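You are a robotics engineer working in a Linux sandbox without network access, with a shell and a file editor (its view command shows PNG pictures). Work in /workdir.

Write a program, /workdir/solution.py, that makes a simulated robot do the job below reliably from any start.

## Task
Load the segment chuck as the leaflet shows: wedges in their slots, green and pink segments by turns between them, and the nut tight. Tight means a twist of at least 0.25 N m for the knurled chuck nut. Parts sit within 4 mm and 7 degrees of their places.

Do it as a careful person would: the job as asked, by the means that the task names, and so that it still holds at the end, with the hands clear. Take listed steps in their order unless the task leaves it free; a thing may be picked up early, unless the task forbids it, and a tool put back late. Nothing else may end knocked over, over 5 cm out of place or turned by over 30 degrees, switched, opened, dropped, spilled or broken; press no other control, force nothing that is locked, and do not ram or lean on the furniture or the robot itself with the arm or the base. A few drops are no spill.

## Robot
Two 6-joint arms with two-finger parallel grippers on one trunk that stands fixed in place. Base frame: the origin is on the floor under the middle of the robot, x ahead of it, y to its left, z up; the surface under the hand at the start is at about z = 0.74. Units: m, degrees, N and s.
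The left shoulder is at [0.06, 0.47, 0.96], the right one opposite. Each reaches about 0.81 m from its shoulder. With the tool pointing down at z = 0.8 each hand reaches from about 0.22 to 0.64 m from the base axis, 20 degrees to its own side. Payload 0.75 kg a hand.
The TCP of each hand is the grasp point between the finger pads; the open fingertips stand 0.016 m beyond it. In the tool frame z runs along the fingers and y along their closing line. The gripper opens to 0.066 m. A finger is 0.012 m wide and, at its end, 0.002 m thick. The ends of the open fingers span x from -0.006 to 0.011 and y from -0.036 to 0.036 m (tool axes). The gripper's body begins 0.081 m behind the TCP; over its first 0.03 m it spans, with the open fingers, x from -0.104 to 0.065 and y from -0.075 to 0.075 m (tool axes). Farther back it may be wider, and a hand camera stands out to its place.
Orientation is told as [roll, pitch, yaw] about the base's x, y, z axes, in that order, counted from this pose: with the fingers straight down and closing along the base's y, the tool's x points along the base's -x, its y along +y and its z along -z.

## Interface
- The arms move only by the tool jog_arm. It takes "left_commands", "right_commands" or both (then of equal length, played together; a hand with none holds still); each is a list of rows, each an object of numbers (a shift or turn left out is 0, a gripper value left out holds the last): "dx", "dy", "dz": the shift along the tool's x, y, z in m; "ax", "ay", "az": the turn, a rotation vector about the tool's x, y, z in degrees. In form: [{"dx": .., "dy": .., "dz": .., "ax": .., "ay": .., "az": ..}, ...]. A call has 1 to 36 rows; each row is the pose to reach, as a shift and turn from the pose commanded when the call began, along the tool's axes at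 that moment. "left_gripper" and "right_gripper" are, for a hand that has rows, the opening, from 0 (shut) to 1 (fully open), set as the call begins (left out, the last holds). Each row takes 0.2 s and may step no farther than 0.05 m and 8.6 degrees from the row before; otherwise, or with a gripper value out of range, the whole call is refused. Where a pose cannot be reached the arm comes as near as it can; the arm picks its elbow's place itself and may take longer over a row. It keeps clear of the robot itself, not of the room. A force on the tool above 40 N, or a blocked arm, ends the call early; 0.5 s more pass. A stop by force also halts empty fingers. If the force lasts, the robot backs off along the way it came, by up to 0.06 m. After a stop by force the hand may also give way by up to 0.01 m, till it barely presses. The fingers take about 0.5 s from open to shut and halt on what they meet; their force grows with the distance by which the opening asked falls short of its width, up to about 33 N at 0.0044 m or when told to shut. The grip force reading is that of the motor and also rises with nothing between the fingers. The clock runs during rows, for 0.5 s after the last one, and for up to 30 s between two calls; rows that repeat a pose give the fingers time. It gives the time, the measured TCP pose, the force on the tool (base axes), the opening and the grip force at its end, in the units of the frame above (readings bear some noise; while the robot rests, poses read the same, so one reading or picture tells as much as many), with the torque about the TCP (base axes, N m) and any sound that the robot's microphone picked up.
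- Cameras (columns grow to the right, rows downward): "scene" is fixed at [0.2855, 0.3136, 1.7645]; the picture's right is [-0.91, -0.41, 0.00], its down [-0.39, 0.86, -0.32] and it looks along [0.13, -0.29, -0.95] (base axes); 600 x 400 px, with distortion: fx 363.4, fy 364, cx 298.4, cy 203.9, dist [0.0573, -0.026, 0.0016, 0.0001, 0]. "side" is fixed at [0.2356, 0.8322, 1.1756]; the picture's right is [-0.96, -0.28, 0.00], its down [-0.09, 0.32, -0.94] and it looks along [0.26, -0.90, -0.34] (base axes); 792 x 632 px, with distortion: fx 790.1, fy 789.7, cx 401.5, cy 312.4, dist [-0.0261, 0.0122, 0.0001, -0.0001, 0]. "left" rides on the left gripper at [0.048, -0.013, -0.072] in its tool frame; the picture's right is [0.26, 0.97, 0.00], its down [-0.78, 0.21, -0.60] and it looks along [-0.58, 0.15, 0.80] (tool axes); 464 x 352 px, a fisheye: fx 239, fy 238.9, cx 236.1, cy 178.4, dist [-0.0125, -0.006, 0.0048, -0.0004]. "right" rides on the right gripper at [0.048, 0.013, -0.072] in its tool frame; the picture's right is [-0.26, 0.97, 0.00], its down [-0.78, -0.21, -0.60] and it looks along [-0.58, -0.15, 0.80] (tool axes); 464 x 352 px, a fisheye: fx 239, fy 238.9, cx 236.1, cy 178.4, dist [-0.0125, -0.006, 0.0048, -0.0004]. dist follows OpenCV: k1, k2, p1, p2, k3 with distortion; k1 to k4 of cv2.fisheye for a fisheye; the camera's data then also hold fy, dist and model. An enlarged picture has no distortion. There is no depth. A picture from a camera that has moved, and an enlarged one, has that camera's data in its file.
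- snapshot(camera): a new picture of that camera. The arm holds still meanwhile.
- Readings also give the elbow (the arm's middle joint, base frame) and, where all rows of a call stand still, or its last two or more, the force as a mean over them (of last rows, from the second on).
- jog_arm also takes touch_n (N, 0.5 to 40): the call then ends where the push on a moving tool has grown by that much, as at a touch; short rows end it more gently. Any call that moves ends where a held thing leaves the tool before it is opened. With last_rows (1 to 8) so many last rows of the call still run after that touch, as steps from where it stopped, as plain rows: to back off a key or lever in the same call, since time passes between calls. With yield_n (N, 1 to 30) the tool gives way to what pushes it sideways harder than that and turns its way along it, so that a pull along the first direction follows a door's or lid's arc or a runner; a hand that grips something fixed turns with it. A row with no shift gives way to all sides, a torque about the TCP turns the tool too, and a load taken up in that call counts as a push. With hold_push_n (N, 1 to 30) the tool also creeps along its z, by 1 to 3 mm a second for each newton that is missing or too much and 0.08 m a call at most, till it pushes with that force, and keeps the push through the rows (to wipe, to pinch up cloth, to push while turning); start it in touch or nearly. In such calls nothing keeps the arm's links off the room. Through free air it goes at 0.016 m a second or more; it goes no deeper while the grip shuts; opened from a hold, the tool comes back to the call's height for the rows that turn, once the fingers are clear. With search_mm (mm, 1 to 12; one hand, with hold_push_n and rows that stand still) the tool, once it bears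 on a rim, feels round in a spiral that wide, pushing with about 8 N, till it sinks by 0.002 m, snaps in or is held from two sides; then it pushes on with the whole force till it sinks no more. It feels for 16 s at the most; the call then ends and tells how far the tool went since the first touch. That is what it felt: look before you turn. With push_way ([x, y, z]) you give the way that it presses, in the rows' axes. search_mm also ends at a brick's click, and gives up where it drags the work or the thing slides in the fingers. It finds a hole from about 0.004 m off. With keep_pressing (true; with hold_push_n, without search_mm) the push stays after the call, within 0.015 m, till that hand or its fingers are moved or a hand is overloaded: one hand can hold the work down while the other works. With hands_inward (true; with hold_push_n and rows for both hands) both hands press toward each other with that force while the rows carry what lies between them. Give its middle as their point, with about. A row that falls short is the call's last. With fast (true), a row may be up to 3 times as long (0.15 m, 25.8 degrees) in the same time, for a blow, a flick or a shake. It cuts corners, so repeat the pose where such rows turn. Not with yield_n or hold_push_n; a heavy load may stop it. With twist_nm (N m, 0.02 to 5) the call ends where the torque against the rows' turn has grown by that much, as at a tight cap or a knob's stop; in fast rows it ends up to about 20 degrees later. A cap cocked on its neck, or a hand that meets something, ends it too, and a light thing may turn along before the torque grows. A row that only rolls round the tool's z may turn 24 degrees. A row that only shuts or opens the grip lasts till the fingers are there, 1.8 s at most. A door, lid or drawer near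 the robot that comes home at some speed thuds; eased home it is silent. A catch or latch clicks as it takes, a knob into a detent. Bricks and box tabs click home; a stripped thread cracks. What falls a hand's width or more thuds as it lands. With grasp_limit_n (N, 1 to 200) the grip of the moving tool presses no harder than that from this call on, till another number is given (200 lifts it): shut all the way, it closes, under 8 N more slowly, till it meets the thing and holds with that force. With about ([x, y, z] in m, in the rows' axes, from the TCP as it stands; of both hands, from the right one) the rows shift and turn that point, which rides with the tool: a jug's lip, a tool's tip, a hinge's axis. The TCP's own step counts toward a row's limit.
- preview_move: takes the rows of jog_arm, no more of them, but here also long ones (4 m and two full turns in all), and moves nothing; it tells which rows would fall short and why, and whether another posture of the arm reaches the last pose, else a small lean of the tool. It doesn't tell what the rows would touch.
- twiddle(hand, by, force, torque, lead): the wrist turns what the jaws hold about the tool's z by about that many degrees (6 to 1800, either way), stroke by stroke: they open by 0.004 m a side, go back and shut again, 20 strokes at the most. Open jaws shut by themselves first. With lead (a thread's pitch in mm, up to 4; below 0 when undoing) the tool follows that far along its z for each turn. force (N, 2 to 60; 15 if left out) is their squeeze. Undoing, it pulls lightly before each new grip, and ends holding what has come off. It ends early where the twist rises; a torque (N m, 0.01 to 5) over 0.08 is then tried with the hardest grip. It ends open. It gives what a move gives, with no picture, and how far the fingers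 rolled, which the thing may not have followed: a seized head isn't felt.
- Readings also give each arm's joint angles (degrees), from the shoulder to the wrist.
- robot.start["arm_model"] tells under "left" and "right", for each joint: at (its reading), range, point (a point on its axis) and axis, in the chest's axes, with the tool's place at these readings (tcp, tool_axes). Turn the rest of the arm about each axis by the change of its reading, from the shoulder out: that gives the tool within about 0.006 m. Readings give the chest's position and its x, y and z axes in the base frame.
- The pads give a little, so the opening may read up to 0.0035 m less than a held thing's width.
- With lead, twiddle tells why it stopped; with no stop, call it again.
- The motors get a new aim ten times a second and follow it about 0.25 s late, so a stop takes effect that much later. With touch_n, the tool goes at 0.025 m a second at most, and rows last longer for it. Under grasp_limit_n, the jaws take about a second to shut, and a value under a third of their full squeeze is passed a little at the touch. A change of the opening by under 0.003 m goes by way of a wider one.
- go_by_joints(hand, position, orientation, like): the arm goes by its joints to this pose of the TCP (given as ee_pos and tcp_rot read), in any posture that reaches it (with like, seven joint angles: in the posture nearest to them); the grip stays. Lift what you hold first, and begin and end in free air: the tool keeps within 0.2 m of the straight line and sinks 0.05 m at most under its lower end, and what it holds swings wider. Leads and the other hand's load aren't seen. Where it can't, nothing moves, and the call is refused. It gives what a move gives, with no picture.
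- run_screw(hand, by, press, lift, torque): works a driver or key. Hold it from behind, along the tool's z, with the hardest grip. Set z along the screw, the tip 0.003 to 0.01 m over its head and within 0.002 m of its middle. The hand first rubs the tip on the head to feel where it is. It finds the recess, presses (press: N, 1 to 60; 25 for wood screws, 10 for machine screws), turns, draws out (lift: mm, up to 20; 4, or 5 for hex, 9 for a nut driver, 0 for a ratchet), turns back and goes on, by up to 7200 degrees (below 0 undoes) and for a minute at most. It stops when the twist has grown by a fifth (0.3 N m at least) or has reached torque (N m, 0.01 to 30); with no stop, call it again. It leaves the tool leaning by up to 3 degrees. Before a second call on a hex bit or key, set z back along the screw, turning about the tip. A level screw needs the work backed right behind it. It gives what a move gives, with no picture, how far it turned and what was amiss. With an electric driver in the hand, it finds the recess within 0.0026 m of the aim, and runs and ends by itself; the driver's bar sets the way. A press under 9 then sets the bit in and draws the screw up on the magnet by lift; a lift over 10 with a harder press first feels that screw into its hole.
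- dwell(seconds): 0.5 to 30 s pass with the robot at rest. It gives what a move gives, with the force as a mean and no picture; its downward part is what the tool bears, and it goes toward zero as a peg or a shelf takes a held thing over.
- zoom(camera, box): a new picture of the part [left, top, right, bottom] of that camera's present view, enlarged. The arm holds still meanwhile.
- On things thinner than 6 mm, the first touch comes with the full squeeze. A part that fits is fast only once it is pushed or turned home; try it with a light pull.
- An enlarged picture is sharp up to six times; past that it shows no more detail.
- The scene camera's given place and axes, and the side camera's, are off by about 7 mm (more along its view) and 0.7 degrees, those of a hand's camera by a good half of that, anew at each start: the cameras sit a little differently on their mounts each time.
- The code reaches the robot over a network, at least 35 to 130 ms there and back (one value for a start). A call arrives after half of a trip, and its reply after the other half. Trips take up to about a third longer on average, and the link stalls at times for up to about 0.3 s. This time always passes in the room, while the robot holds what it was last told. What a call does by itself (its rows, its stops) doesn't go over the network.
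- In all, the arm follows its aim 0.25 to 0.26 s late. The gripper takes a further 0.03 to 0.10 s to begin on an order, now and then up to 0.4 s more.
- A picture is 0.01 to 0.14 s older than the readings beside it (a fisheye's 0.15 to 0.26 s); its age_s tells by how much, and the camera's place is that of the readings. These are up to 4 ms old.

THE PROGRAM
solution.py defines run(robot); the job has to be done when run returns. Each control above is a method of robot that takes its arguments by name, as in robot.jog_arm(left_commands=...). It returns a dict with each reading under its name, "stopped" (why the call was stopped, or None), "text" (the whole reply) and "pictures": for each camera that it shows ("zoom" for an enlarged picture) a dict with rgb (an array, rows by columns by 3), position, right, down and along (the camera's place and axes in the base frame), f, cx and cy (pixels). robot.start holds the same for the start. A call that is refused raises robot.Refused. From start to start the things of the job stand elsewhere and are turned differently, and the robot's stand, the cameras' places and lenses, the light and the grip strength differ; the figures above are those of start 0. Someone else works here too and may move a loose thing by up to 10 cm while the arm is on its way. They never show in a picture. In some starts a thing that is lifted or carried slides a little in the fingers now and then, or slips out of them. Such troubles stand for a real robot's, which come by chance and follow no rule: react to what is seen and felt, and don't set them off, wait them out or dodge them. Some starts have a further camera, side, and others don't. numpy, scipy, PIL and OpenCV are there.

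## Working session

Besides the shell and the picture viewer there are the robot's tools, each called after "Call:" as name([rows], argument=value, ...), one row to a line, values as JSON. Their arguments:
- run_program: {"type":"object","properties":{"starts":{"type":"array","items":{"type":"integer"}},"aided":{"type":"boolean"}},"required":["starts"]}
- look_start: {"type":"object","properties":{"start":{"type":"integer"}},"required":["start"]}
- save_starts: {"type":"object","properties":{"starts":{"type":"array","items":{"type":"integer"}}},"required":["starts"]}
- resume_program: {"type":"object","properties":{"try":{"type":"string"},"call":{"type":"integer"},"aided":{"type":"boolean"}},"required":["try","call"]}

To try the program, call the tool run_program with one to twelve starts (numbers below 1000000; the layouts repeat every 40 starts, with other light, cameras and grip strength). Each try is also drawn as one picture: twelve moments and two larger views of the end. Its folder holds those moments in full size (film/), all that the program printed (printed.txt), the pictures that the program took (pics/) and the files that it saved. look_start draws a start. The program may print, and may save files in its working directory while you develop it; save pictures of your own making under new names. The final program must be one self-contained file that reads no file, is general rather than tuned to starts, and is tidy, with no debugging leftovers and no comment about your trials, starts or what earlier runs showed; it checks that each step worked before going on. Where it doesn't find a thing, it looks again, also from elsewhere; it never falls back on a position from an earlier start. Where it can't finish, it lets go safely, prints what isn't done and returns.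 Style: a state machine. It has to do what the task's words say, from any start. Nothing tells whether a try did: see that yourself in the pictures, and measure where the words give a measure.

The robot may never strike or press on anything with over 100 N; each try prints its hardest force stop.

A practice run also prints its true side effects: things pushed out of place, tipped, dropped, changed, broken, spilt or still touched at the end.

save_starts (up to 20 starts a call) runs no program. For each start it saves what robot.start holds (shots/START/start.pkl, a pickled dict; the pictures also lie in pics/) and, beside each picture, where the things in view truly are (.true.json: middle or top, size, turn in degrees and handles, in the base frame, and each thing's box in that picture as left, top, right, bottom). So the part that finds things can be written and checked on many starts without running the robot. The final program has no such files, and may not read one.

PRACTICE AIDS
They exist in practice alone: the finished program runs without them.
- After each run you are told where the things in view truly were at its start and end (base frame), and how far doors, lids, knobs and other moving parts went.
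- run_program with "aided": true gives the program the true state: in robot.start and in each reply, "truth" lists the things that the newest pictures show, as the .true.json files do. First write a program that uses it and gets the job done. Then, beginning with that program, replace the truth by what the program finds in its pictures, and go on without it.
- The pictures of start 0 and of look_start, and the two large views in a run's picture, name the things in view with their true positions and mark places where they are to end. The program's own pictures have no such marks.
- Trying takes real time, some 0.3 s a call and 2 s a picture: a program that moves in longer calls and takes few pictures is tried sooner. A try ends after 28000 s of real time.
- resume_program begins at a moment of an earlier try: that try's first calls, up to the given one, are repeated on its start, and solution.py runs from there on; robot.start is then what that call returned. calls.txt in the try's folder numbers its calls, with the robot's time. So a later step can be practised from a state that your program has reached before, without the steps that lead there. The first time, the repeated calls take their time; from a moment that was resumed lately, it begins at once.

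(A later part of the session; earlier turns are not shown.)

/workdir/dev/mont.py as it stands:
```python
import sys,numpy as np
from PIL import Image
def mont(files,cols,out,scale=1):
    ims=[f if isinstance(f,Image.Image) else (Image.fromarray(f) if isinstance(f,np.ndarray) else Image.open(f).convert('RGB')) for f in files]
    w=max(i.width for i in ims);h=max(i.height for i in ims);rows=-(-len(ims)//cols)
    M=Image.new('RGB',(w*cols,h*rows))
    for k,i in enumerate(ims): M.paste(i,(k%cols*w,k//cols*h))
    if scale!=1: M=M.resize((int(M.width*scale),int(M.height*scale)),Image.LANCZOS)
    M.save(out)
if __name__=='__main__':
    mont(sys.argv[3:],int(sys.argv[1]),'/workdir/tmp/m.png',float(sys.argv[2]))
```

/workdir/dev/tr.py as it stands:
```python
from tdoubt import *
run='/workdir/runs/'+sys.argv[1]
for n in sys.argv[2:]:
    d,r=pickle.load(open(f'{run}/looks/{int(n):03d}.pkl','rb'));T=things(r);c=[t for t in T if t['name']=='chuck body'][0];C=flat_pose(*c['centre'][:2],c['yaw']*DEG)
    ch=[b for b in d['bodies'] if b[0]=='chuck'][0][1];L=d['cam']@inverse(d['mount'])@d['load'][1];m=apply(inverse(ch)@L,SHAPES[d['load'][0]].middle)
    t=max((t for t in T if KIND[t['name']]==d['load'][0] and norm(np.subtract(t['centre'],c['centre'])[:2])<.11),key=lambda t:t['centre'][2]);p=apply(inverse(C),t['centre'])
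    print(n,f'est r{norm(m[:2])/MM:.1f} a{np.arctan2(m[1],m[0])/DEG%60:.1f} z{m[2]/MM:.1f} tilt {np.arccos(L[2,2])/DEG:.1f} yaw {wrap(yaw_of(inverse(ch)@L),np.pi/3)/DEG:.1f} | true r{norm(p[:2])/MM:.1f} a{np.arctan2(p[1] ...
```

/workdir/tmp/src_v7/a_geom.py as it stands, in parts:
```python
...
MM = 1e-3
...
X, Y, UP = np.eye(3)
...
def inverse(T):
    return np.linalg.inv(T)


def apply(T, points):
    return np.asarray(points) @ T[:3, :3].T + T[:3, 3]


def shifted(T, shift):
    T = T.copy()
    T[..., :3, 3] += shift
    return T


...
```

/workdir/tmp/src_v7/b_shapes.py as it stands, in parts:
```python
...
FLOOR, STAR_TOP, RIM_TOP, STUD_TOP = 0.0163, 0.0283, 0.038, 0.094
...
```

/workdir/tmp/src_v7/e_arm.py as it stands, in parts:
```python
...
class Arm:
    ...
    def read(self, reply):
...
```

```bash
cd /workdir && sed -n 171,220p runs/026_start244/out.txt | cut -c1-190; echo; sed -n 211,259p runs/026_start273/out.txt | cut -c1-190; echo; sed -n 174,196p runs/026_start275/out.txt | cut -c1-190
```

```text
== seat t=292.1 c181 
    mv c182 18r to [406.4   0.3  97.8] err [ 1.1 -5.3 -0.1] dq [ 23.2   3.  -16.5   6.2   9.7 -21.9] eq [-0.23 -0.62  1.19 -0.52 -0.28 -0.03] F [-4.5, -5.2, -1.6] g 21.1 foot 64.3
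  look 38 c183 r load 0.93 [ 2.6  0.5 -0.5 -0.1  0.   0.1] cam [ 0.  -1.   1.1 -0.1  0.5 -0. ] ch0.81/263 we0.85/74 pl0.96/44 pi0.90/74 pi0.92/152 we0.88/87 0.3s
    mv c184 5r to [403.9   6.3  81.5] err [0.1 1.4 0.4] dq [ 0.4  1.4  0.6  0.1 -2.6  1.4] eq [ 0.17  0.35 -0.76 -0.3   0.61  0.03] F [-0.4, -1.5, -0.9] g 21.1 foot 47.4
  look 39 c185 r load 0.94 [ 0.   0.  -0.1  0.  -0.   0. ] cam [ 0.3 -0.   0.1  0.1  0.  -0. ] ch0.77/268 we0.85/78 pl0.96/40 pi0.89/65 pi0.94/135 we0.87/60 0.3s
    mv c186 7r to [407.5   6.9  67.8] err [0.1 0.2 1.2] dq [-0.4  1.8 -0.4  0.3 -1.5 -0.1] eq [ 0.02  0.01 -0.26 -0.04  0.34  0.2 ] F [-5.3, -6.2, -0.7] g 21.1 foot 33.7
  look 40 c187 r load 0.91 [-0.  -0.  -0.1 -0.  -0.   0.1] cam [-0.  -0.1  0.  -0.   0.1  0. ] ch0.79/242 we0.87/65 pl0.97/41 pi0.85/56 pi0.90/103 we0.88/38 0.3s
    mv c188 4r to [407.3   7.8  67.5] err [-0.2  1.  10.5] dq [-0.   0.9  0.5 -0.1 -1.5  0.1] eq [ 0.04 -0.86 -0.51  0.25  1.31 -0.2 ] F [-6.4, -7.8, 10.4] g 21.1 foot 33.3
    mv c189 5r to [407.    7.3  81.8] err [-0.2 -0.5 -3.5] dq [-0.  -1.5 -0.7  0.2  2.2 -0.4] eq [-0.02  0.23  0.24 -0.   -0.38 -0.01] F [-0.5, 0.1, -4.7] g 21.2 foot 47.6
  look 41 c190 r load 0.91 [-0.2  0.1 -0.1  0.  -0.  -0.2] cam [-0.2 -0.1  0.3 -0.  -0.   0.1] ch0.77/248 we0.87/75 pl0.97/43 pi0.88/70 pi0.93/133 we0.87/59 0.3s
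    mv c191 3r to [405.2   6.1  82.8] err [1.1 1.1 1.4] dq [ 0.1 -0.8  1.6 -0.3 -0.8  0. ] eq [-0.1   0.01 -0.26  0.24 -0.08  0.06] F [4.1, 6.3, -3.7] g 21.2 foot 48.5
  look 42 c192 r load 0.94 [ 0. -0.  0. -0.  0. -0.] cam [ 0.4  0.  -0.6 -0.1  0.1  0. ] ch0.79/258 we0.87/70 pl0.97/42 pi0.89/70 pi0.94/142 we0.87/60 0.3s
    mv c193 8r to [407.3   5.7  67.5] err [-0.3 -1.1  0.7] dq [-0.1  2.1 -0.6 -0.3 -1.3  0. ] eq [-0.08 -0.11  0.01  0.22  0.37 -0.07] F [-5.7, -7.3, -0.5] g 21.2 foot 33.2
  look 43 c194 r load 0.93 [ 0. -0. -0.  0. -0.  0.] cam [-0.1 -0.3  0.2  0.1 -0.1 -0. ] ch0.80/237 we0.89/61 pl0.97/41 pi0.87/55 pi0.93/103 we0.90/38 0.3s
    mv c195 1r to [407.3   8.4  67.7] err [-0.4  1.7  1.2] dq [ 0.1  0.1 -0.1 -0.2 -0.2  0. ] eq [ 0.09 -0.06 -0.09  0.07 -0.15 -0.11] F [-3.5, -5.0, 0.3] g 21.2 foot 33.4
    mv c196 2r to [407.6   7.6  67.4] err [-0.1  0.8  0.6] dq [-0.1  0.   0.1 -0.1  0.2  0.1] eq [ 0.05 -0.03 -0.05 -0.02 -0.07 -0.28] F [-1.0, -0.9, -2.0] g 21.2 foot 33.1
    mv c197 1r to [407.6   6.7  67.4] err [-0.1 -0.1  0.7] dq [-0.   0.   0.   0.   0.1  0.3] eq [-0.01 -0.11  0.09  0.03 -0.03 -0.26] F [-0.8, -2.3, -2.2] g 21.2 foot 33.1
    mv c198 4r to [407.7   7.2  67.2] err [ 0.   0.4 10.1] dq [ 0.   1.   0.2 -0.2 -1.1  0.5] eq [ 0.03 -0.95 -0.21  0.09  1.01 -0.02] F [-7.8, -8.0, 10.1] g 21.2 foot 32.9
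    mv c199 5r to [408.    5.7  82.6] err [ 0.5 -1.5 -2.7] dq [ 0.  -1.6 -0.7  0.3  2.2 -0.4] eq [ 0.    0.27 -0.   -0.41  0.12  0.43] F [0.2, 0.4, -5.7] g 21.2 foot 48.3
  look 44 c200 r load 0.88 [-0.1  0.1 -0.1  0.  -0.  -0.1] cam [-0.4 -0.1  0.  -0.   0.  -0.1] ch0.81/236 we0.89/68 pl0.96/44 pi0.89/70 pi0.94/140 we0.89/65 0.3s
    mv c201 3r to [405.5   5.8  82.8] err [ 1.3 -0.1  1.4] dq [ 0.2 -0.5  1.3  0.2 -0.9 -0.2] eq [-0.1  -0.15  0.05 -0.06 -0.15  0.16] F [4.7, 5.8, -4.2] g 21.2 foot 48.4
  look 45 c202 r load 0.94 [ 0. -0.  0. -0.  0.  0.] cam [-0.1  0.2 -0.  -0.   0.   0. ] ch0.77/253 we0.86/79 pl0.96/42 pi0.88/69 pi0.95/140 we0.88/60 0.3s
    mv c203 8r to [406.4   7.6  66.9] err [-1.3 -0.1  0. ] dq [-0.1  2.2 -1.   0.  -1.  -0.2] eq [ 0.08 -0.08  0.1   0.12  0.14 -0.1 ] F [-5.0, -7.4, -1.2] g 21.2 foot 32.5
  look 46 c204 r load 0.94 [-0.  -0.   0.   0.  -0.   0.1] cam [ 0.3 -0.2 -0.   0.1  0.   0.1] ch0.78/247 we0.88/64 pl0.96/39 pi0.84/54 pi0.93/103 we0.88/37 0.3s
    mv c205 2r to [406.8   7.3  66.8] err [-1.  -0.4  0.7] dq [-0.   0.2 -0.2 -0.1 -0.2  0.1] eq [ 0.03 -0.09 -0.01  0.14  0.35 -0.15] F [-6.7, -8.1, 2.6] g 21.2 foot 32.5
    mv c206 2r to [406.8   7.4  66.9] err [-1.  -0.3  0.8] dq [-0.   0.1  0.  -0.1 -0.3  0.2] eq [ 0.04 -0.09 -0.05  0.15  0.38 -0.15] F [-5.3, -6.4, 2.0] g 21.2 foot 32.6
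    mv c207 2r to [406.8   7.5  66.9] err [-1.  -0.2  0.7] dq [-0.   0.1  0.  -0.1 -0.4  0.2] eq [ 0.04 -0.06 -0.08  0.15  0.38 -0.15] F [-5.2, -5.7, 3.5] g 21.2 foot 32.6
    mv c208 4r to [406.9   7.8  66.3] err [-0.9  0.   9.2] dq [-0.   0.9  0.3 -0.3 -1.4  0.4] eq [ 0.09 -0.9  -0.16  0.07  1.14  0.02] F [-8.8, -9.8, 15.4] g 21.2 foot 32.0
    mv c209 5r to [407.9   8.8  83.5] err [ 1.1  1.  -1.8] dq [-0.  -1.7 -0.7  0.3  2.3 -0.4] eq [ 0.04  0.25 -0.02 -0.33 -0.56  0.31] F [0.3, 1.2, -5.0] g 21.2 foot 49.2
  look 47 c210 r load 0.92 [-0.1 -0.   0.  -0.  -0.   0.1] cam [-0.4 -0.1 -0.  -0.   0.1 -0.1] ch0.77/242 we0.85/77 pl0.95/49 pi0.90/73 pi0.94/129 we0.88/63 0.3s
    mv c211 3r to [406.    7.2  82.8] err [1.  2.6 1.5] dq [-0.1 -0.8  1.9  0.1 -0.9  0.1] eq [ 0.02  0.05 -0.3   0.11 -0.37 -0.06] F [4.5, 5.7, -4.1] g 21.2 foot 48.6
  look 48 c212 r load 0.92 [ 0.  -0.  -0.1 -0.   0.  -0. ] cam [ 0.1 -0.1  0.1  0.  -0.   0. ] ch0.79/253 we0.87/78 pl0.96/42 pi0.90/71 pi0.94/136 we0.91/59 0.3s
    mv c213 2r to [405.3   5.3  80.9] err [ 0.3  0.7 -0.4] dq [-0.  -0.   0.3 -0.1  0.4 -0. ] eq [-0.04  0.07 -0.01  0.15 -0.27 -0.13] F [2.3, 4.1, -3.8] g 21.2 foot 46.6
  look 49 c214 r load 0.93 [-0.  -0.   0.1  0.   0.   0.1] cam [ 0.1  0.3 -0.2  0.  -0.   0. ] ch0.78/261 we0.90/68 pl0.97/40 pi0.87/68 pi0.95/136 we0.87/59 0.3s
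    mv c215 7r to [408.5   5.4  68.2] err [-0.  -1.   1.5] dq [-0.2  2.1 -1.1 -0.2 -0.8  0.1] eq [-0.02 -0.04 -0.29 -0.03  0.75 -0.12] F [-5.5, -6.9, -1.4] g 21.2 foot 33.9
  look 50 c216 r load 0.93 [ 0.  -0.  -0.1 -0.  -0.  -0.1] cam [-0.1 -0.3  0.2  0.   0.1  0. ] ch0.80/238 we0.89/61 pl0.98/40 pi0.85/55 pi0.93/102 we0.91/46 0.2s
    mv c217 2r to [408.8   8.4  68.5] err [0.2 1.9 1.6] dq [ 0.  -0.1  0.4  0.1 -0.8  0. ] eq [ 0.05 -0.05 -0.15  0.1  -0.23 -0.1 ] F [4.4, 6.1, -3.4] g 21.2 foot 34.1
    mv c218 2r to [409.2   8.4  68.3] err [0.6 2.  1.4] dq [-0.   0.1  0.1 -0.1  0.2  0.1] eq [ 0.05 -0.03 -0.15 -0.03 -0.32 -0.11] F [0.9, 1.3, 1.5] g 21.2 foot 33.9
    mv c219 2r to [409.    7.9  68.2] err [0.4 1.5 1.3] dq [-0.1  0.   0.1  0.   0.3  0.1] eq [ 0.02 -0.07 -0.05  0.04 -0.28 -0.17] F [3.3, 4.9, -1.3] g 21.2 foot 33.8
    mv c220 4r to [409.4   9.1  66.7] err [0.8 2.7 9.5] dq [-0.   1.   0.3 -0.2 -0.9  0.4] eq [ 0.08 -0.9  -0.05 -0.02  0.02 -0.01] F [-1.6, -1.0, 6.0] g 21.2 foot 32.4
    mv c221 5r to [408.7   6.6  81.8] err [-0.6 -2.5 -3.6] dq [-0.  -1.6 -0.7  0.3  2.3 -0.5] eq [ 0.01  0.29  0.05 -0.3   0.45  0.39] F [0.8, -1.0, -5.4] g 21.2 foot 47.4
  look 51 c222 r load 0.82 [ 0.3  0.6  0.2  0.9 -2.  -0.5] SLID cam [-0.3 -0.2 -0.1  0.   0.   0. ] ch0.79/231 we0.91/67 pl0.96/45 pi0.89/71 pi0.95/128 we0.88/63 0.2s
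    mv c223 3r to [404.1   5.   81.7] err [-0.1 -0.1  0.2] dq [ 0.1  0.6 -1.6  1.1  3.2 -1.5] eq [-0.04 -0.19  0.34  0.13 -0.37  0.03] F [-3.6, -5.2, -2.1] g 21.2 foot 47.2
  look 52 c224 r load 0.87 [-0.  -0.  -0.   0.  -0.   0.1] cam [ 0.8  0.6  0.3  0.2 -0.  -0.1] ch0.78/280 we0.82/76 pl0.96/40 pi0.89/58 pi0.93/130 we0.89/61 0.3s
    mv c225 7r to [407.6   5.8  67.2] err [-0.2 -1.1  0.2] dq [-0.2  2.5 -2.  -0.1 -0.2 -0. ] eq [-0.17 -0.21  0.32  0.43 -0.07 -0.41] F [-4.5, -5.7, -0.7] g 21.2 foot 32.7
  look 53 c226 r load 0.83 [ 1.  -0.   0.4  0.  -1.8  0. ] SLID cam [-0.8 -0.4 -0.5 -0.1  0.1  0.1] ch0.79/251 we0.88/62 pl0.97/32 pi0.82/48 pi0.91/100 we0.89/44 0.2s
    mv c227 3r to [408.1   7.2  68.2] err [0.2 0.3 1.4] dq [-0.2  1.1 -2.3  0.8  2.5 -0.7] eq [ 0.11 -0.21  0.19 -0.41 -0.2   0.14] F [-6.7, -8.1, 0.9] g 21.2 foot 34.0
    mv c228 4r to [408.4   7.1  67.7] err [ 0.5  0.1 10.7] dq [-0.1  1.1  0.1  0.3 -0.9  0. ] eq [-0.04 -0.99 -0.21  0.1   1.01 -0.08] F [-9.3, -11.6, 12.9] g 21.2 foot 33.5
    mv c229 5r to [408.    6.7  82.5] err [-0.3 -0.3 -2.7] dq [-0.  -1.4 -0.8  0.1  2.2 -0.3] eq [-0.03  0.49 -0.47  0.15  0.46 -0.22] F [-0.6, 0.5, -5.3] g 21.2 foot 48.3
== set_down t=343.3 c229 

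== seat t=304.6 c203 
    mv c204 18r to [387.3  30.7  96.8] err [ 2.7 -4.5 -1.3] dq [ 20.7   0.6 -11.8  15.2   3.8 -37.3] eq [-0.22 -0.34  0.96 -1.   -0.58  0.74] F [-3.0, -4.3, -2.3] g 22.0 foot 63.5
  look 48 c205 r load 0.87 [-0.8  0.8  0.6 -0.   0.  -0.6] cam [ 0.5 -2.3  0.7 -0.3 -0.3 -0.3] ch0.84/237 we0.83/78 gr0.83/26 pi0.92/112 0.2s
    mv c206 5r to [385.2  35.2  78. ] err [-0.6 -0.  -1.7] dq [ 0.3  1.5  0.5  0.1 -2.4 -0.4] eq [-0.01  0.43 -0.67  0.36  0.88 -0.26] F [-1.8, -3.7, -2.1] g 22.0 foot 45.2
  look 49 c207 r load 0.90 [ 0. -0.  0. -0.  0. -0.] cam [ 0.  -0.4 -0.8 -0.1 -0.1 -0. ] ch0.83/237 we0.84/72 pi0.88/86 0.2s
    mv c208 7r to [388.9  40.7  66.4] err [0.3 2.7 1.2] dq [-0.   1.7 -0.3 -0.6 -2.1  0.5] eq [ 0.1   0.09 -0.28  0.   -0.36 -0.01] F [-3.1, -5.3, -1.1] g 22.0 foot 33.8
  look 50 c209 r load 0.88 [ 0.   0.   0.1  0.1 -0.  -0. ] cam [-0.2  0.3  1.2  0.   0.  -0. ] ch0.82/199 we0.81/43 pi0.89/79 0.2s
    mv c210 2r to [388.3  39.5  65.8] err [-0.4  1.4  1.1] dq [-0.2 -0.   0.   0.1  0.6 -0.2] eq [ 0.06  0.08 -0.4   0.19  0.31 -0.24] F [-0.6, -0.9, -3.1] g 22.0 foot 33.2
    mv c211 2r to [389.8  40.   67.3] err [1.2 1.9 2.3] dq [-0.1 -0.1  0.4 -0.2 -0.3  0.2] eq [ 0.1  -0.02 -0.25 -0.48 -0.21  0.37] F [4.4, 5.8, -4.3] g 22.0 foot 34.8
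    mv c212 2r to [389.7  38.8  66.8] err [1.  0.7 1.7] dq [-0.1  0.   0.2  0.5  0.2 -0.4] eq [-0.   -0.11 -0.03 -0.22 -0.2   0.11] F [1.7, 3.5, -3.8] g 22.0 foot 34.3
    mv c213 5r to [389.8  39.4  64.1] err [1.2 1.3 8.8] dq [-0.   1.1  0.2  0.1 -0.9  0.1] eq [-0.02 -0.7  -0.35  0.06  0.66 -0.19] F [-5.7, -7.5, 8.8] g 22.0 foot 31.6
    mv c214 5r to [389.7  40.4  82.4] err [-0.1  1.  -1.2] dq [ 0.  -1.8 -0.5  0.3  2.3 -0.4] eq [-0.01  0.31 -0.38  0.3   0.11 -0.67] F [0.1, 0.6, -4.8] g 22.0 foot 49.8
  look 51 c215 r load 0.89 [ 0.1 -0.  -0.1 -0.   0.  -0. ] cam [ 0.5 -0.5  0.4 -0.1 -0.   0.1] ch0.80/222 we0.82/72 pi0.89/98 0.2s
    mv c216 4r to [387.1  34.4  82.3] err [ 1.3 -0.7  2.5] dq [ 0.1 -1.   2.4 -0.4 -1.1  0.9] eq [-0.09 -0.28  0.09 -0.21  0.03  0.38] F [2.8, 3.9, -4.8] g 22.0 foot 49.6
  look 52 c217 r load 0.86 [-0.  -0.   0.1  0.  -0.   0.1] cam [-0.5 -0.8 -0.5  0.1 -0.2 -0.2] ch0.84/223 we0.84/73 pi0.89/95 0.2s
    mv c218 8r to [386.7  36.7  64.9] err [-1.9 -1.3 -0.3] dq [ 0.1  2.4 -1.1 -0.2 -0.9  0.2] eq [ 0.04 -0.46  0.98  0.11 -0.62 -0.14] F [-3.4, -5.3, -1.7] g 22.0 foot 32.3
  look 53 c219 r load 0.91 [ 0.   0.   0.1  0.   0.  -0.1] cam [ 0.2  0.6  0.8 -0.2  0.1  0.2] ch0.80/228 we0.82/50 pi0.88/73 0.2s
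    mv c220 3r to [388.6  38.8  63.8] err [-0.   0.8  0.1] dq [-0.1  0.6 -1.   0.1  0.2 -0.4] eq [ 0.06  0.18 -0.41 -0.01  0.34  0.04] F [-3.5, -4.6, -0.9] g 22.0 foot 31.2
    mv c221 4r to [389.6  40.1  63.8] err [0.9 2.1 8.4] dq [-0.1  0.7  0.5 -0.1 -1.3  0.1] eq [ 0.01 -0.55 -0.6   0.2   0.8  -0.24] F [-4.9, -6.5, 7.8] g 22.0 foot 31.3
    mv c222 6r to [389.9  42.1  84. ] err [0.4 2.  0.4] dq [ 0.  -1.8 -0.5  0.3  2.3 -0.4] eq [ 0.    0.28 -0.59  0.31  0.13 -0.15] F [1.5, 1.5, -5.6] g 22.0 foot 51.5
  look 54 c223 r load 0.91 [-0.  -0.  -0.2 -0.  -0.   0. ] cam [ 0.5 -0.7 -0.3 -0.  -0.1 -0.1] ch0.81/217 we0.84/86 pi0.90/109 0.2s
    mv c224 4r to [387.5  35.7  83.2] err [ 2.  -0.4  3.4] dq [ 0.2 -0.9  2.6 -0.7 -1.1  0.8] eq [-0.19 -0.33  0.04  0.05 -0.07 -0.01] F [4.0, 6.2, -5.5] g 22.0 foot 50.4
  look 55 c225 r load 0.86 [-0.   0.   0.  -0.  -0.   0.1] cam [-0.  -0.1 -0.  -0.1 -0.1 -0. ] ch0.83/227 we0.84/73 pi0.90/95 0.2s
    mv c226 8r to [386.4  40.3  63.8] err [-1.9  1.3 -1.6] dq [ 0.1  2.5 -1.2 -0.3 -0.9  0.3] eq [ 0.22  0.16  0.01 -0.02 -0.16 -0.18] F [-4.1, -5.2, -0.9] g 22.0 foot 31.0
  look 56 c227 r load 0.89 [-0.   0.   0.   0.  -0.  -0.1] cam [-0.6  0.3  0.3  0.  -0.  -0. ] ch0.83/203 we0.75/46 pi0.88/75 0.2s
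    mv c228 2r to [387.1  39.7  63.2] err [-1.3  0.7  0.3] dq [-0.3  0.1 -0.1  0.1 -0.1 -0. ] eq [ 0.14  0.03 -0.17  0.07  0.33  0.01] F [-4.9, -6.0, -0.2] g 22.0 foot 30.4
    mv c229 2r to [389.1  38.3  63. ] err [ 0.6 -0.7  0.5] dq [-0.1  0.   0.2 -0.1 -0.4 -0. ] eq [-0.12 -0.03 -0.11  0.23  0.28 -0.16] F [-0.1, 0.1, 2.5] g 22.0 foot 30.3
    mv c230 2r to [388.9  38.3  63. ] err [ 0.4 -0.7  0.7] dq [ 0.1  0.1  0.1 -0.2 -0.3  0.2] eq [ 0.04 -0.1   0.04 -0.48  0.16  0.42] F [0.1, 0.1, 3.1] g 22.0 foot 30.3
    mv c231 4r to [389.2  38.4  62.9] err [ 0.7 -0.7  7.4] dq [-0.   0.8  0.1  0.4 -0.9 -0.3] eq [-0.09 -0.77 -0.04  0.14  0.78 -0.5 ] F [-8.3, -11.5, 9.8] g 22.0 foot 30.2
    mv c232 6r to [388.4  38.8  81.7] err [-0.8  0.4 -2.1] dq [ 0.  -1.9 -0.5  0.3  2.5 -0.5] eq [ 0.09  0.23 -0.05 -0.03 -0.08 -0.15] F [-0.4, 0.6, -6.6] g 22.0 foot 49.0
  look 57 c233 r load 0.85 [ 0.2  0.9  0.   1.8 -0.4  0.3] SLID cam [ 0.6 -0.5 -0.   0.1 -0.  -0. ] ch0.82/217 we0.84/86 pi0.90/93 0.2s
    mv c234 3r to [388.4  37.   82. ] err [1.8 1.8 2.2] dq [ 0.6 -0.2  0.7 -2.6  0.5  2.6] eq [-0.06  0.09 -0.51  0.05 -0.02 -0.02] F [4.2, 6.0, -4.6] g 22.0 foot 49.3
  look 58 c235 r load 0.85 [ 0.  -0.  -0.   0.   0.  -0.1] cam [-0.4 -0.3 -0.2 -0.2 -0.1  0. ] ch0.83/223 we0.85/87 pi0.88/88 0.2s
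    mv c236 3r to [385.7  34.4  80.6] err [-1.  -0.8  0.8] dq [ 0.  -0.2  0.8 -0.1 -0.3 -0.1] eq [-0.01 -0.38  0.58  0.14 -0.31  0.07] F [3.5, 6.2, -4.8] g 22.0 foot 47.9
  look 59 c237 r load 0.85 [-0.  -0.   0.1 -0.   0.   0. ] cam [ 0.2 -0.7  0.1 -0.1  0.1  0. ] ch0.84/235 we0.83/73 pi0.90/83 0.2s
    mv c238 8r to [388.8  36.5  62.9] err [-0.6 -1.6 -2.3] dq [-0.   2.4 -1.6 -0.3 -0.8  0.2] eq [ 0.05  0.04  0.33 -0.38 -0.06  0.42] F [-3.4, -5.2, -1.8] g 22.0 foot 30.3
  look 60 c239 r load 0.89 [ 0.1  0.1 -0.1  0.  -0.  -0.1] cam [-0.1  0.2  0.4 -0.  -0.   0. ] ch0.84/203 we0.84/44 pi0.88/67 0.2s
    mv c240 3r to [389.6  38.7  66.5] err [0.1 0.7 1.3] dq [-0.1 -0.  -0.5  0.5  0.2 -0.7] eq [ 0.08  0.07 -0.44 -0.15  0.5  -0.12] F [-2.2, -3.1, -3.6] g 22.0 foot 33.9
    mv c241 4r to [390.   40.1  64.7] err [0.5 2.1 9.2] dq [-0.1  0.9  0.6 -0.  -1.6  0.4] eq [ 0.11 -0.7  -0.43 -0.08  0.72 -0.13] F [-4.1, -6.6, 7.7] g 22.0 foot 32.1
    mv c242 5r to [390.6  40.8  83.6] err [ 0.6  0.8 -0.1] dq [ 0.  -1.8 -0.5  0.4  2.2 -0.6] eq [ 0.01  0.11 -0.14 -0.13 -0.16  0.11] F [1.3, 2.8, -5.1] g 22.0 foot 51.0
  look 61 c243 r load 0.88 [-0.  -0.1  0.  -0.   0.   0.1] cam [ 0.4 -0.2 -0.   0.  -0.1 -0.1] ch0.83/205 we0.83/87 pi0.88/94 0.2s
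    mv c244 4r to [384.7  34.5  80.4] err [-0.5 -0.2  0.6] dq [ 0.2 -1.   2.5 -0.2 -0.8  0.7] eq [ 0.03 -0.24  0.39 -0.06 -0.32 -0.03] F [4.5, 6.6, -4.4] g 22.0 foot 47.7
  look 62 c245 r load 0.85 [-0.   0.  -0.1 -0.  -0.  -0. ] cam [-0.5 -0.7 -0.9 -0.1  0.   0. ] ch0.85/237 we0.86/89 pi0.89/85 0.2s
    mv c246 8r to [387.4  36.2  63.9] err [-0.5 -1.5 -1.4] dq [-0.1  2.3 -1.2 -0.  -1.   0.2] eq [-0.08  0.06  0.02  0.3   0.36 -0.25] F [-4.4, -4.8, -1.3] g 22.0 foot 31.1
  look 63 c247 r load 0.91 [ 0.1  0.1  0.1  0.  -0.  -0.2] cam [-0.4  0.8  0.8 -0.1 -0.   0.1] ch0.81/223 we0.79/50 pi0.88/67 0.2s
    mv c248 2r to [388.   37.7  62.5] err [-0.   0.1 -0.2] dq [-0.   0.3 -0.2 -0.2 -0.6 -0.1] eq [ 0.01  0.21 -0.48  0.08  0.6  -0.48] F [-3.7, -5.2, -1.2] g 22.0 foot 29.8
    mv c249 4r to [388.4  39.   62.6] err [0.4 1.4 7.1] dq [-0.   0.5  0.6 -0.2 -1.4  0.7] eq [ 0.12 -0.46 -0.53 -0.24  0.9   0.23] F [-4.3, -6.3, 7.3] g 22.0 foot 29.9
    mv c250 6r to [388.5  39.5  81.9] err [ 0.1  0.5 -1.8] dq [ 0.  -2.  -0.6  0.5  2.5 -0.6] eq [ 0.03  0.32 -0.29 -0.02  0.08  0.33] F [0.4, -0.3, -5.3] g 22.0 foot 49.3
== set_down t=357.0 c250 

== seat t=264.8 c166 
    mv c167 22r to [351.3   4.1 140.6] err [-1.4 -1.6 -6.3] dq [ 20.5  -3.6 -12.3  13.6  17.  -47.3] eq [ 0.2   0.5   0.15 -0.63  0.17  0.18] F [-2.6, -4.6, -3.4] g 21.7 foot 104.5
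  look 40 c168 r load 0.79 [ 0.7  0.3  0.5  0.1  0.1 -1. ] cam [-0.6  2.3  0.4  0.1  0.1  0.3] ch0.85/248 we0.82/101 pl0.88/66 gr0.95/52 gr0.96/117 pi0.95/37 pi0.79/96 pi0.91/116 0.3s
    mv c169 9r to [353.5   5.2  84.8] err [1.4 0.7 2.3] dq [-0.2  3.7  5.4  1.5 -9.8 -3.1] eq [-0.09 -0.06 -0.32  0.06  0.15  0.12] F [-1.2, 0.2, -1.7] g 21.7 foot 49.1
  look 41 c170 r load 0.81 [-1.7  0.2  1.3 -0.3  1.3 -0.1] SLID cam [-0.2 -0.8 -0.1 -0.1  0.2 -0. ] ch0.80/179 we0.66/60 we0.78/105 gr0.92/40 gr0.96/44 pi0.92/28 pi0.71/121 pi0.87/151 0.3s
    mv c171 8r to [352.5   7.3  66. ] err [-0.7 -2.2 -1. ] dq [ 0.   2.  -0.1  1.3 -2.5 -1.1] eq [-0.06 -0.28  0.73 -0.   -0.33 -0.26] F [-2.6, -5.3, -1.3] g 21.7 foot 31.5
  look 42 c172 r load 0.85 [-1.2  1.   0.8  1.5  0.7  0.2] SLID cam [ 0.3 -0.2  0.1 -0.  -0.1 -0. ] ch0.71/108 we0.77/68 we0.81/107 gr0.92/39 gr1.00/31 pi0.75/124 pi0.87/148 0.3s
    mv c173 3r to [353.1   7.4  64. ] err [-0.3 -2.9 -1.2] dq [ 0.4 -0.2  0.6 -1.1 -2.   0.8] eq [-0.17  0.11 -0.14 -0.04  0.92  0.06] F [1.9, 0.5, -3.0] g 21.7 foot 30.3
    mv c174 2r to [354.    8.5  62.8] err [ 0.6 -1.9 -0.6] dq [ 0.2  0.1  0.2  0.1 -1.1 -0.1] eq [-0.11 -0.08  0.22 -0.2   0.06  0.14] F [-2.0, -5.5, 3.6] g 21.7 foot 29.0
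    mv c175 3r to [353.9   8.7  62.9] err [ 0.5 -1.7 -3.4] dq [ 0.1 -0.2 -0.3  0.2  0.3 -0.1] eq [-0.12  0.24  0.18 -0.05 -0.17 -0.01] F [0.5, -0.4, -5.8] g 21.7 foot 29.1
    mv c176 3r to [354.1   9.   62.4] err [ 0.7 -1.4  5.8] dq [ 0.1  0.7  0.   0.2 -1.  -0.3] eq [-0.16 -0.67  0.05 -0.01  0.71 -0.03] F [-5.3, -10.2, 6.2] g 21.7 foot 28.7
    mv c177 6r to [355.6  12.1  86.3] err [1.5 3.1 1.5] dq [-0.  -2.1 -0.7 -0.4  2.7  0.6] eq [ 0.06  0.28 -0.75  0.01 -0.01 -0.04] F [0.6, 1.0, -4.6] g 21.7 foot 52.5
  look 43 c178 r load 0.82 [-1.3 -0.9  0.6 -1.7  5.3 -0.7] SLID cam [-0.1  0.3 -0.1  0.1  0.   0. ] ch0.81/177 we0.83/26 we0.85/91 pl0.92/27 gr0.94/38 gr0.98/55 pi0.68/108 pi0.87/137 0.3s
    mv c179 5r to [351.9   6.6  82.7] err [-0.8  2.1  2.3] dq [-1.7 -2.5  7.4  8.  -7.3 -7.9] eq [ 0.38 -0.22 -0.03 -0.75 -0.31  0.81] F [2.8, 5.4, -4.9] g 21.7 foot 49.1
  look 44 c180 r load 0.82 [ 0.1 -0.  -0.   0.   0.   0. ] cam [-0.1  0.2  0.3 -0.1  0.   0. ] ch0.74/183 we0.82/43 we0.80/105 pl0.91/27 gr0.91/38 gr0.98/44 pi0.70/120 pi0.86/122 0.3s
    mv c181 8r to [354.    6.5  65. ] err [ 0.9 -1.9 -1. ] dq [-0.2  2.2 -0.8  1.  -0.9 -1. ] eq [-0.25 -0.07  0.37  0.38 -0.19 -0.21] F [-4.4, -5.6, -1.0] g 21.7 foot 31.5
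  look 45 c182 r load 0.79 [-0.4 -0.   0.  -0.1 -0.2 -0. ] cam [ 0.2 -0.4 -0.1  0.1 -0.   0. ] ch0.59/109 we0.87/56 we0.80/66 gr0.96/36 gr1.00/31 pi0.59/121 pi0.85/145 0.3s
    mv c183 2r to [353.7   6.2  62.3] err [ 0.5 -2.7 -1.6] dq [ 0.2  0.5 -0.8 -0.4  0.3  0.2] eq [-0.25 -0.06  0.41  0.22 -0.02 -0.17] F [-4.6, -8.0, -0.2] g 21.7 foot 28.8
    mv c184 3r to [353.5   6.5  62.8] err [ 0.2 -2.5 -3.2] dq [ 0.2 -0.2 -0.5 -0.3  0.3  0.3] eq [-0.24  0.19  0.24  0.29  0.07 -0.34] F [0.0, -2.7, -6.7] g 21.7 foot 29.3
    mv c185 3r to [353.4   6.9  64.3] err [ 0.2 -2.1 -1.7] dq [ 0.2 -0.2 -0.2 -0.3 -0.1  0.3] eq [-0.18  0.12  0.02  0.06  0.39 -0.24] F [-1.2, -3.9, -4.6] g 21.7 foot 30.8
    mv c186 4r to [354.5   8.8  60.5] err [ 1.3 -0.2  4.2] dq [ 0.2  0.9  0.1  0.3 -1.5 -0.3] eq [-0.07 -0.33 -0.29 -0.39  0.6   0.08] F [-5.2, -10.0, 6.5] g 21.8 foot 27.0
    mv c187 6r to [355.7  11.8  85.3] err [1.2 3.  0.8] dq [ 0.  -2.4 -0.6 -0.9  2.8  1.3] eq [ 0.01  0.24 -0.45  0.44 -0.33 -0.4 ] F [0.5, 0.8, -5.1] g 21.8 foot 51.8
== set_down t=294.2 c187 
```

```bash
cd /workdir/dev && python3 tr.py 026_start244 38 39 40 41 43 46 50 51 53; echo; python3 tr.py 026_start273 48 49 50 53 56 57 60 63; echo; python3 tr.py 026_start275 40 41 42 43 45; cd ..; python3 dev/mont.py 2 1 runs/026_start244/looks/040.jpg runs/026_start244/looks/046.jpg runs/026_start273/looks/050.jpg runs/026_start273/looks/063.jpg
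```

```text
38 est r58.1 a54.1 z79.3 tilt 0.4 yaw 0.3 | true r61.7 a53.9 z77.0 tilt 2 yaw 1 foot [0.801, 0.833]
39 est r61.0 a1.1 z62.4 tilt 0.3 yaw 0.2 | true r62.6 a0.6 z62.0 tilt 3 yaw -0 foot [0.786, 0.818]
40 est r64.5 a0.1 z48.7 tilt 0.0 yaw -0.2 | true r65.3 a59.4 z49.0 tilt 2 yaw -0 foot [0.772, 0.805]
41 est r64.1 a0.6 z62.6 tilt 0.1 yaw -0.0 | true r64.8 a0.6 z62.0 tilt 4 yaw -0 foot [0.786, 0.819]
43 est r63.4 a59.3 z48.2 tilt 0.3 yaw -0.1 | true r65.3 a59.4 z48.0 tilt 4 yaw -0 foot [0.771, 0.805]
46 est r63.5 a1.2 z47.5 tilt 0.2 yaw 0.1 | true r64.8 a0.6 z48.0 tilt 4 yaw -0 foot [0.771, 0.804]
50 est r64.2 a58.4 z48.9 tilt 0.4 yaw 0.0 | true r65.8 a58.2 z49.0 tilt 4 yaw -0 foot [0.772, 0.806]
51 est r65.1 a59.3 z62.4 tilt 0.3 yaw -0.2 | true r67.5 a59.4 z62.0 tilt 9 yaw -1 foot [0.783, 0.821]
53 est r62.7 a59.3 z47.7 tilt 0.4 yaw 0.1 | true r65.3 a59.4 z48.0 tilt 6 yaw -1 foot [0.77, 0.805]

48 est r58.9 a55.0 z78.5 tilt 0.6 yaw -0.5 | true r58.8 a55.6 z80.0 tilt 1 yaw -2 foot [0.804, 0.835]
49 est r59.6 a0.4 z60.2 tilt 0.7 yaw -0.0 | true r58.7 a1.1 z62.0 tilt 0 yaw -1 foot [0.787, 0.817]
50 est r66.5 a1.5 z48.8 tilt 0.5 yaw 0.1 | true r65.1 a1.5 z50.0 tilt 2 yaw -1 foot [0.774, 0.806]
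53 est r62.0 a0.4 z47.3 tilt 0.1 yaw 0.2 | true r60.1 a59.7 z49.0 tilt 1 yaw -1 foot [0.774, 0.805]
56 est r64.4 a2.8 z46.0 tilt 0.1 yaw 0.4 | true r63.8 a2.8 z48.0 tilt 2 yaw -0 foot [0.773, 0.804]
57 est r64.5 a0.5 z64.0 tilt 0.3 yaw 0.4 | true r63.7 a0.3 z66.0 tilt 2 yaw -0 foot [0.79, 0.822]
60 est r63.1 a58.6 z45.3 tilt 0.3 yaw -0.2 | true r61.5 a58.3 z48.0 tilt 3 yaw -1 foot [0.771, 0.804]
63 est r61.8 a59.4 z46.1 tilt 0.5 yaw -0.0 | true r60.1 a59.7 z48.0 tilt 2 yaw -1 foot [0.772, 0.804]

40 est r58.5 a0.6 z119.5 tilt 0.9 yaw 0.2 | true r59.5 a0.3 z119.0 tilt 1 yaw 0 foot [0.844, 0.875]
41 est r61.1 a58.8 z64.1 tilt 0.3 yaw -0.2 | true r60.8 a58.5 z62.0 tilt 1 yaw 0 foot [0.787, 0.818]
42 est r62.0 a0.4 z46.5 tilt 0.1 yaw 0.1 | true r63.6 a59.9 z44.0 tilt 1 yaw 1 foot [0.768, 0.8]
43 est r66.4 a58.2 z67.5 tilt 0.4 yaw 0.1 | true r68.2 a57.0 z66.0 tilt 4 yaw 0 foot [0.789, 0.823]
45 est r62.5 a59.1 z46.5 tilt 0.2 yaw -0.3 | true r63.8 a59.0 z44.0 tilt 1 yaw 0 foot [0.768, 0.799]
```

View /workdir/tmp/m.png

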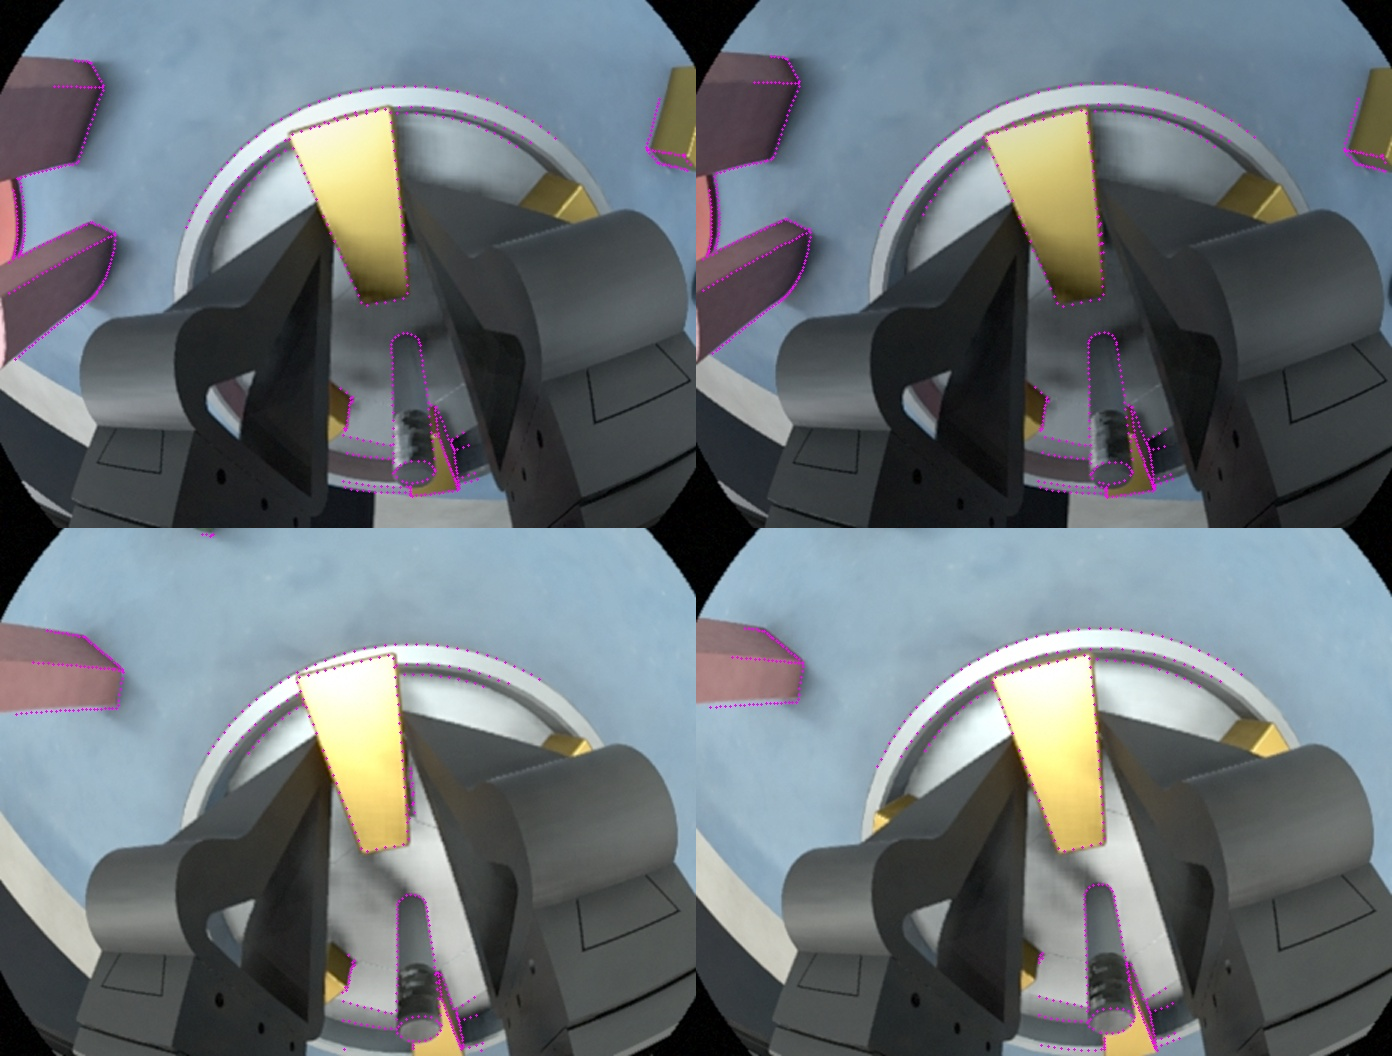

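```bash
cd /workdir/dev && cat > t5.py <<'E'
from tdoubt import *
import glob,re
# for every wedge seating: stud top in the tool frame at the gate, and the outcome of the first attempt
rows=[]
for run in sorted(glob.glob('/workdir/runs/02[4-6]_*')):
    try: L=open(run+'/out.txt').read().split('\n== ')
    except: continue
    for i,b in enumerate(L):
        if b.startswith('seat') and "'wedge'" in L[i-1].split('\n')[0]:
            looks=re.findall(r'look (\d+) c\d+ . load',b)
            ups=len(re.findall(r'foot (?:4[5-9]|5\d)\.\d',b))
            fails=sum(1 for m in re.finditer(r'F \[[^\]]*, ([-\d.]+)\] g [\d.]+ foot ([\d.]+)',b) if float(m[1])>5 and float(m[2])>26)
            if not looks: continue
            d,r=pickle.load(open(f'{run}/looks/{int(looks[-1]):03d}.pkl','rb'))
            ch=[x for x in d['bodies'] if x[0]=='chuck'][0][1]
            tool=d['cam']@inverse(d['mount']);Lp=tool@d['load'][1]
            foot=Lp[2,3]-.74
            s=apply(inverse(shifted(tool,UP*(.0325-foot))),apply(ch,UP*STUD_TOP))/MM
            h=(inverse(d['load'][1]))
            rows.append((s[0],s[1],s[2],fails,run[-12:],L[i-1].split('\n')[0][-75:-30],L[i+1][:8],d['gap']/MM))
for r in sorted(rows,key=lambda r:abs(r[0])):
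    if r[3] or abs(r[0])<48: print('%6.1f %5.1f %6.1f'%r[:3],*r[3:7],round(r[7],1))
print(len(rows))
E
python3 t5.py
```

```text
 -30.6  -1.5  -57.1 0 026_start271 , ('slot', 1), 'lean', 32, 'w', np.float64(0. plan t=3 22.1
  37.9   0.8  -48.6 0 026_start245 , ('slot', 1), 'lean', 24, 'w', np.float64(0. plan t=3 19.6
 -39.0  -1.5  -49.0 7 026_start267 , ('slot', 1), 'lean', 24, 'w', np.float64(0. set_down 20.9
 -39.3   0.7  -49.1 0 026_start273 , ('slot', 1), 'lean', 24, 'w', np.float64(0. plan t=4 21.7
 -41.2   0.3  -52.7 0 026_start271 , ('slot', 2), 'lean', 24, 'w', np.float64(0. plan t=2 21.8
 -41.9   2.2  -51.5 0 026_start277 , ('slot', 0), 'lean', 24, 'w', np.float64(0. plan t=3 22.0
 -42.2   0.2  -51.0 0 026_start278 , ('slot', 1), 'lean', 24, 'w', np.float64(0. plan t=3 22.0
 -42.4  -0.5  -49.2 5 026_start273 , ('slot', 1), 'lean', 24, 'w', np.float64(0. set_down 22.0
 -42.9  -0.5  -48.9 0 026_start277 , ('slot', 1), 'lean', 24, 'w', np.float64(0. plan t=4 21.9
 -45.1   3.5  -45.9 2 026_start275 , ('slot', 1), 'lean', 16, 'w', np.float64(0. plan t=4 22.2
 -46.4  -0.3  -43.0 3 026_start255 , ('slot', 1), 'lean', 16, 'w', np.float64(0. plan t=3 21.5
  48.0   3.5  -51.3 2 026_start275 , ('slot', 1), 'lean', 16, 'w', np.float64(0. set_down 21.7
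 -49.9  -1.7  -40.0 5 026_start244 , ('slot', 0), 'lean', 16, 'w', np.float64(0. set_down 21.2
 -50.0  -1.5  -44.5 1 026_start265 , ('slot', 0), 'lean', 16, 'w', np.float64(0. plan t=2 21.8
  55.3  -1.5  -43.9 1 026_start267 , ('slot', 2), 'lean', 16, 'w', np.float64(0. plan t=3 21.7
 -60.4   1.5  -32.8 1 026_start265 ), ('slot', 2), 'lean', 8, 'w', np.float64(0. plan t=2 21.5
  62.8  -1.8  -36.0 1 026_start277 ), ('slot', 2), 'lean', 8, 'w', np.float64(0. plan t=2 22.2
 -63.0  -1.9  -29.9 2 026_start278 ), ('slot', 5), 'lean', 0, 'w', np.float64(0. plan t=2 22.1
  68.2   0.8  -27.0 1 026_start255 ), ('slot', 4), 'lean', 0, 'w', np.float64(0. plan t=1 22.2
  69.2   0.2  -28.6 1 026_start267 ), ('slot', 3), 'lean', 0, 'w', np.float64(0. plan t=2 21.8
  69.3   0.2  -27.1 1 026_start259 ), ('slot', 3), 'lean', 0, 'w', np.float64(0. plan t=1 21.8
76
```

```bash
cd /workdir && awk 'length>120{print FILENAME":"FNR": "$0}' src/*.py; python3 -m pyflakes --version 2>/dev/null; python3 -m pycodestyle --version 2>/dev/null; cat dev/sub.py
```

```text
src/e_arm.py:12: TOUCH = 3.8                                                    # an empty hand that reads more, upward, bears on something
src/g_look.py:82:     width = 3 * norm(room[:2] + distance * np.array([room[4], -room[3]])).max() + (7 if focus in bench.loose else 3) * MM
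src/h_plan.py:175:         costs = self.cramp + effort(arm, tools) + self.bench.shyness(tools) + 3 * norm((self.poses - self.part.T)[:, :2, 3])
src/i_find.py:62:         things = np.clip(3 - 5 * cloth / np.maximum(local_mean(cloth, plain), 0.05) + 5 * np.maximum(light - 0.15, 0), -1, 1)
src/k_job.py:9: STANCES = [((-32, 32), 0.11), ((-65, 10), 0.05), ((65, -10), 0.05)]   # two turns of the hand, and how far back it stands
src/k_job.py:292:             if all(arm.sink(aim(ledge - 0.0055), 0.003) < 0.0035 for ledge in place.ledges) and self.press_home(arm, goal):
def sub(f,a,b,n=1):
    f='/workdir/src/'+f if '/' not in f else f
    s=open(f).read();assert s.count(a)>=1,(f,a);assert n==0 or s.count(a)==1,('many',f,a);open(f,'w').write(s.replace(a,b))
def between(f,a,b,new):
    f='/workdir/src/'+f if '/' not in f else f
    s=open(f).read();i=s.index(a);j=s.index(b,i) if b else len(s);open(f,'w').write(s[:i]+new+s[j:])
```

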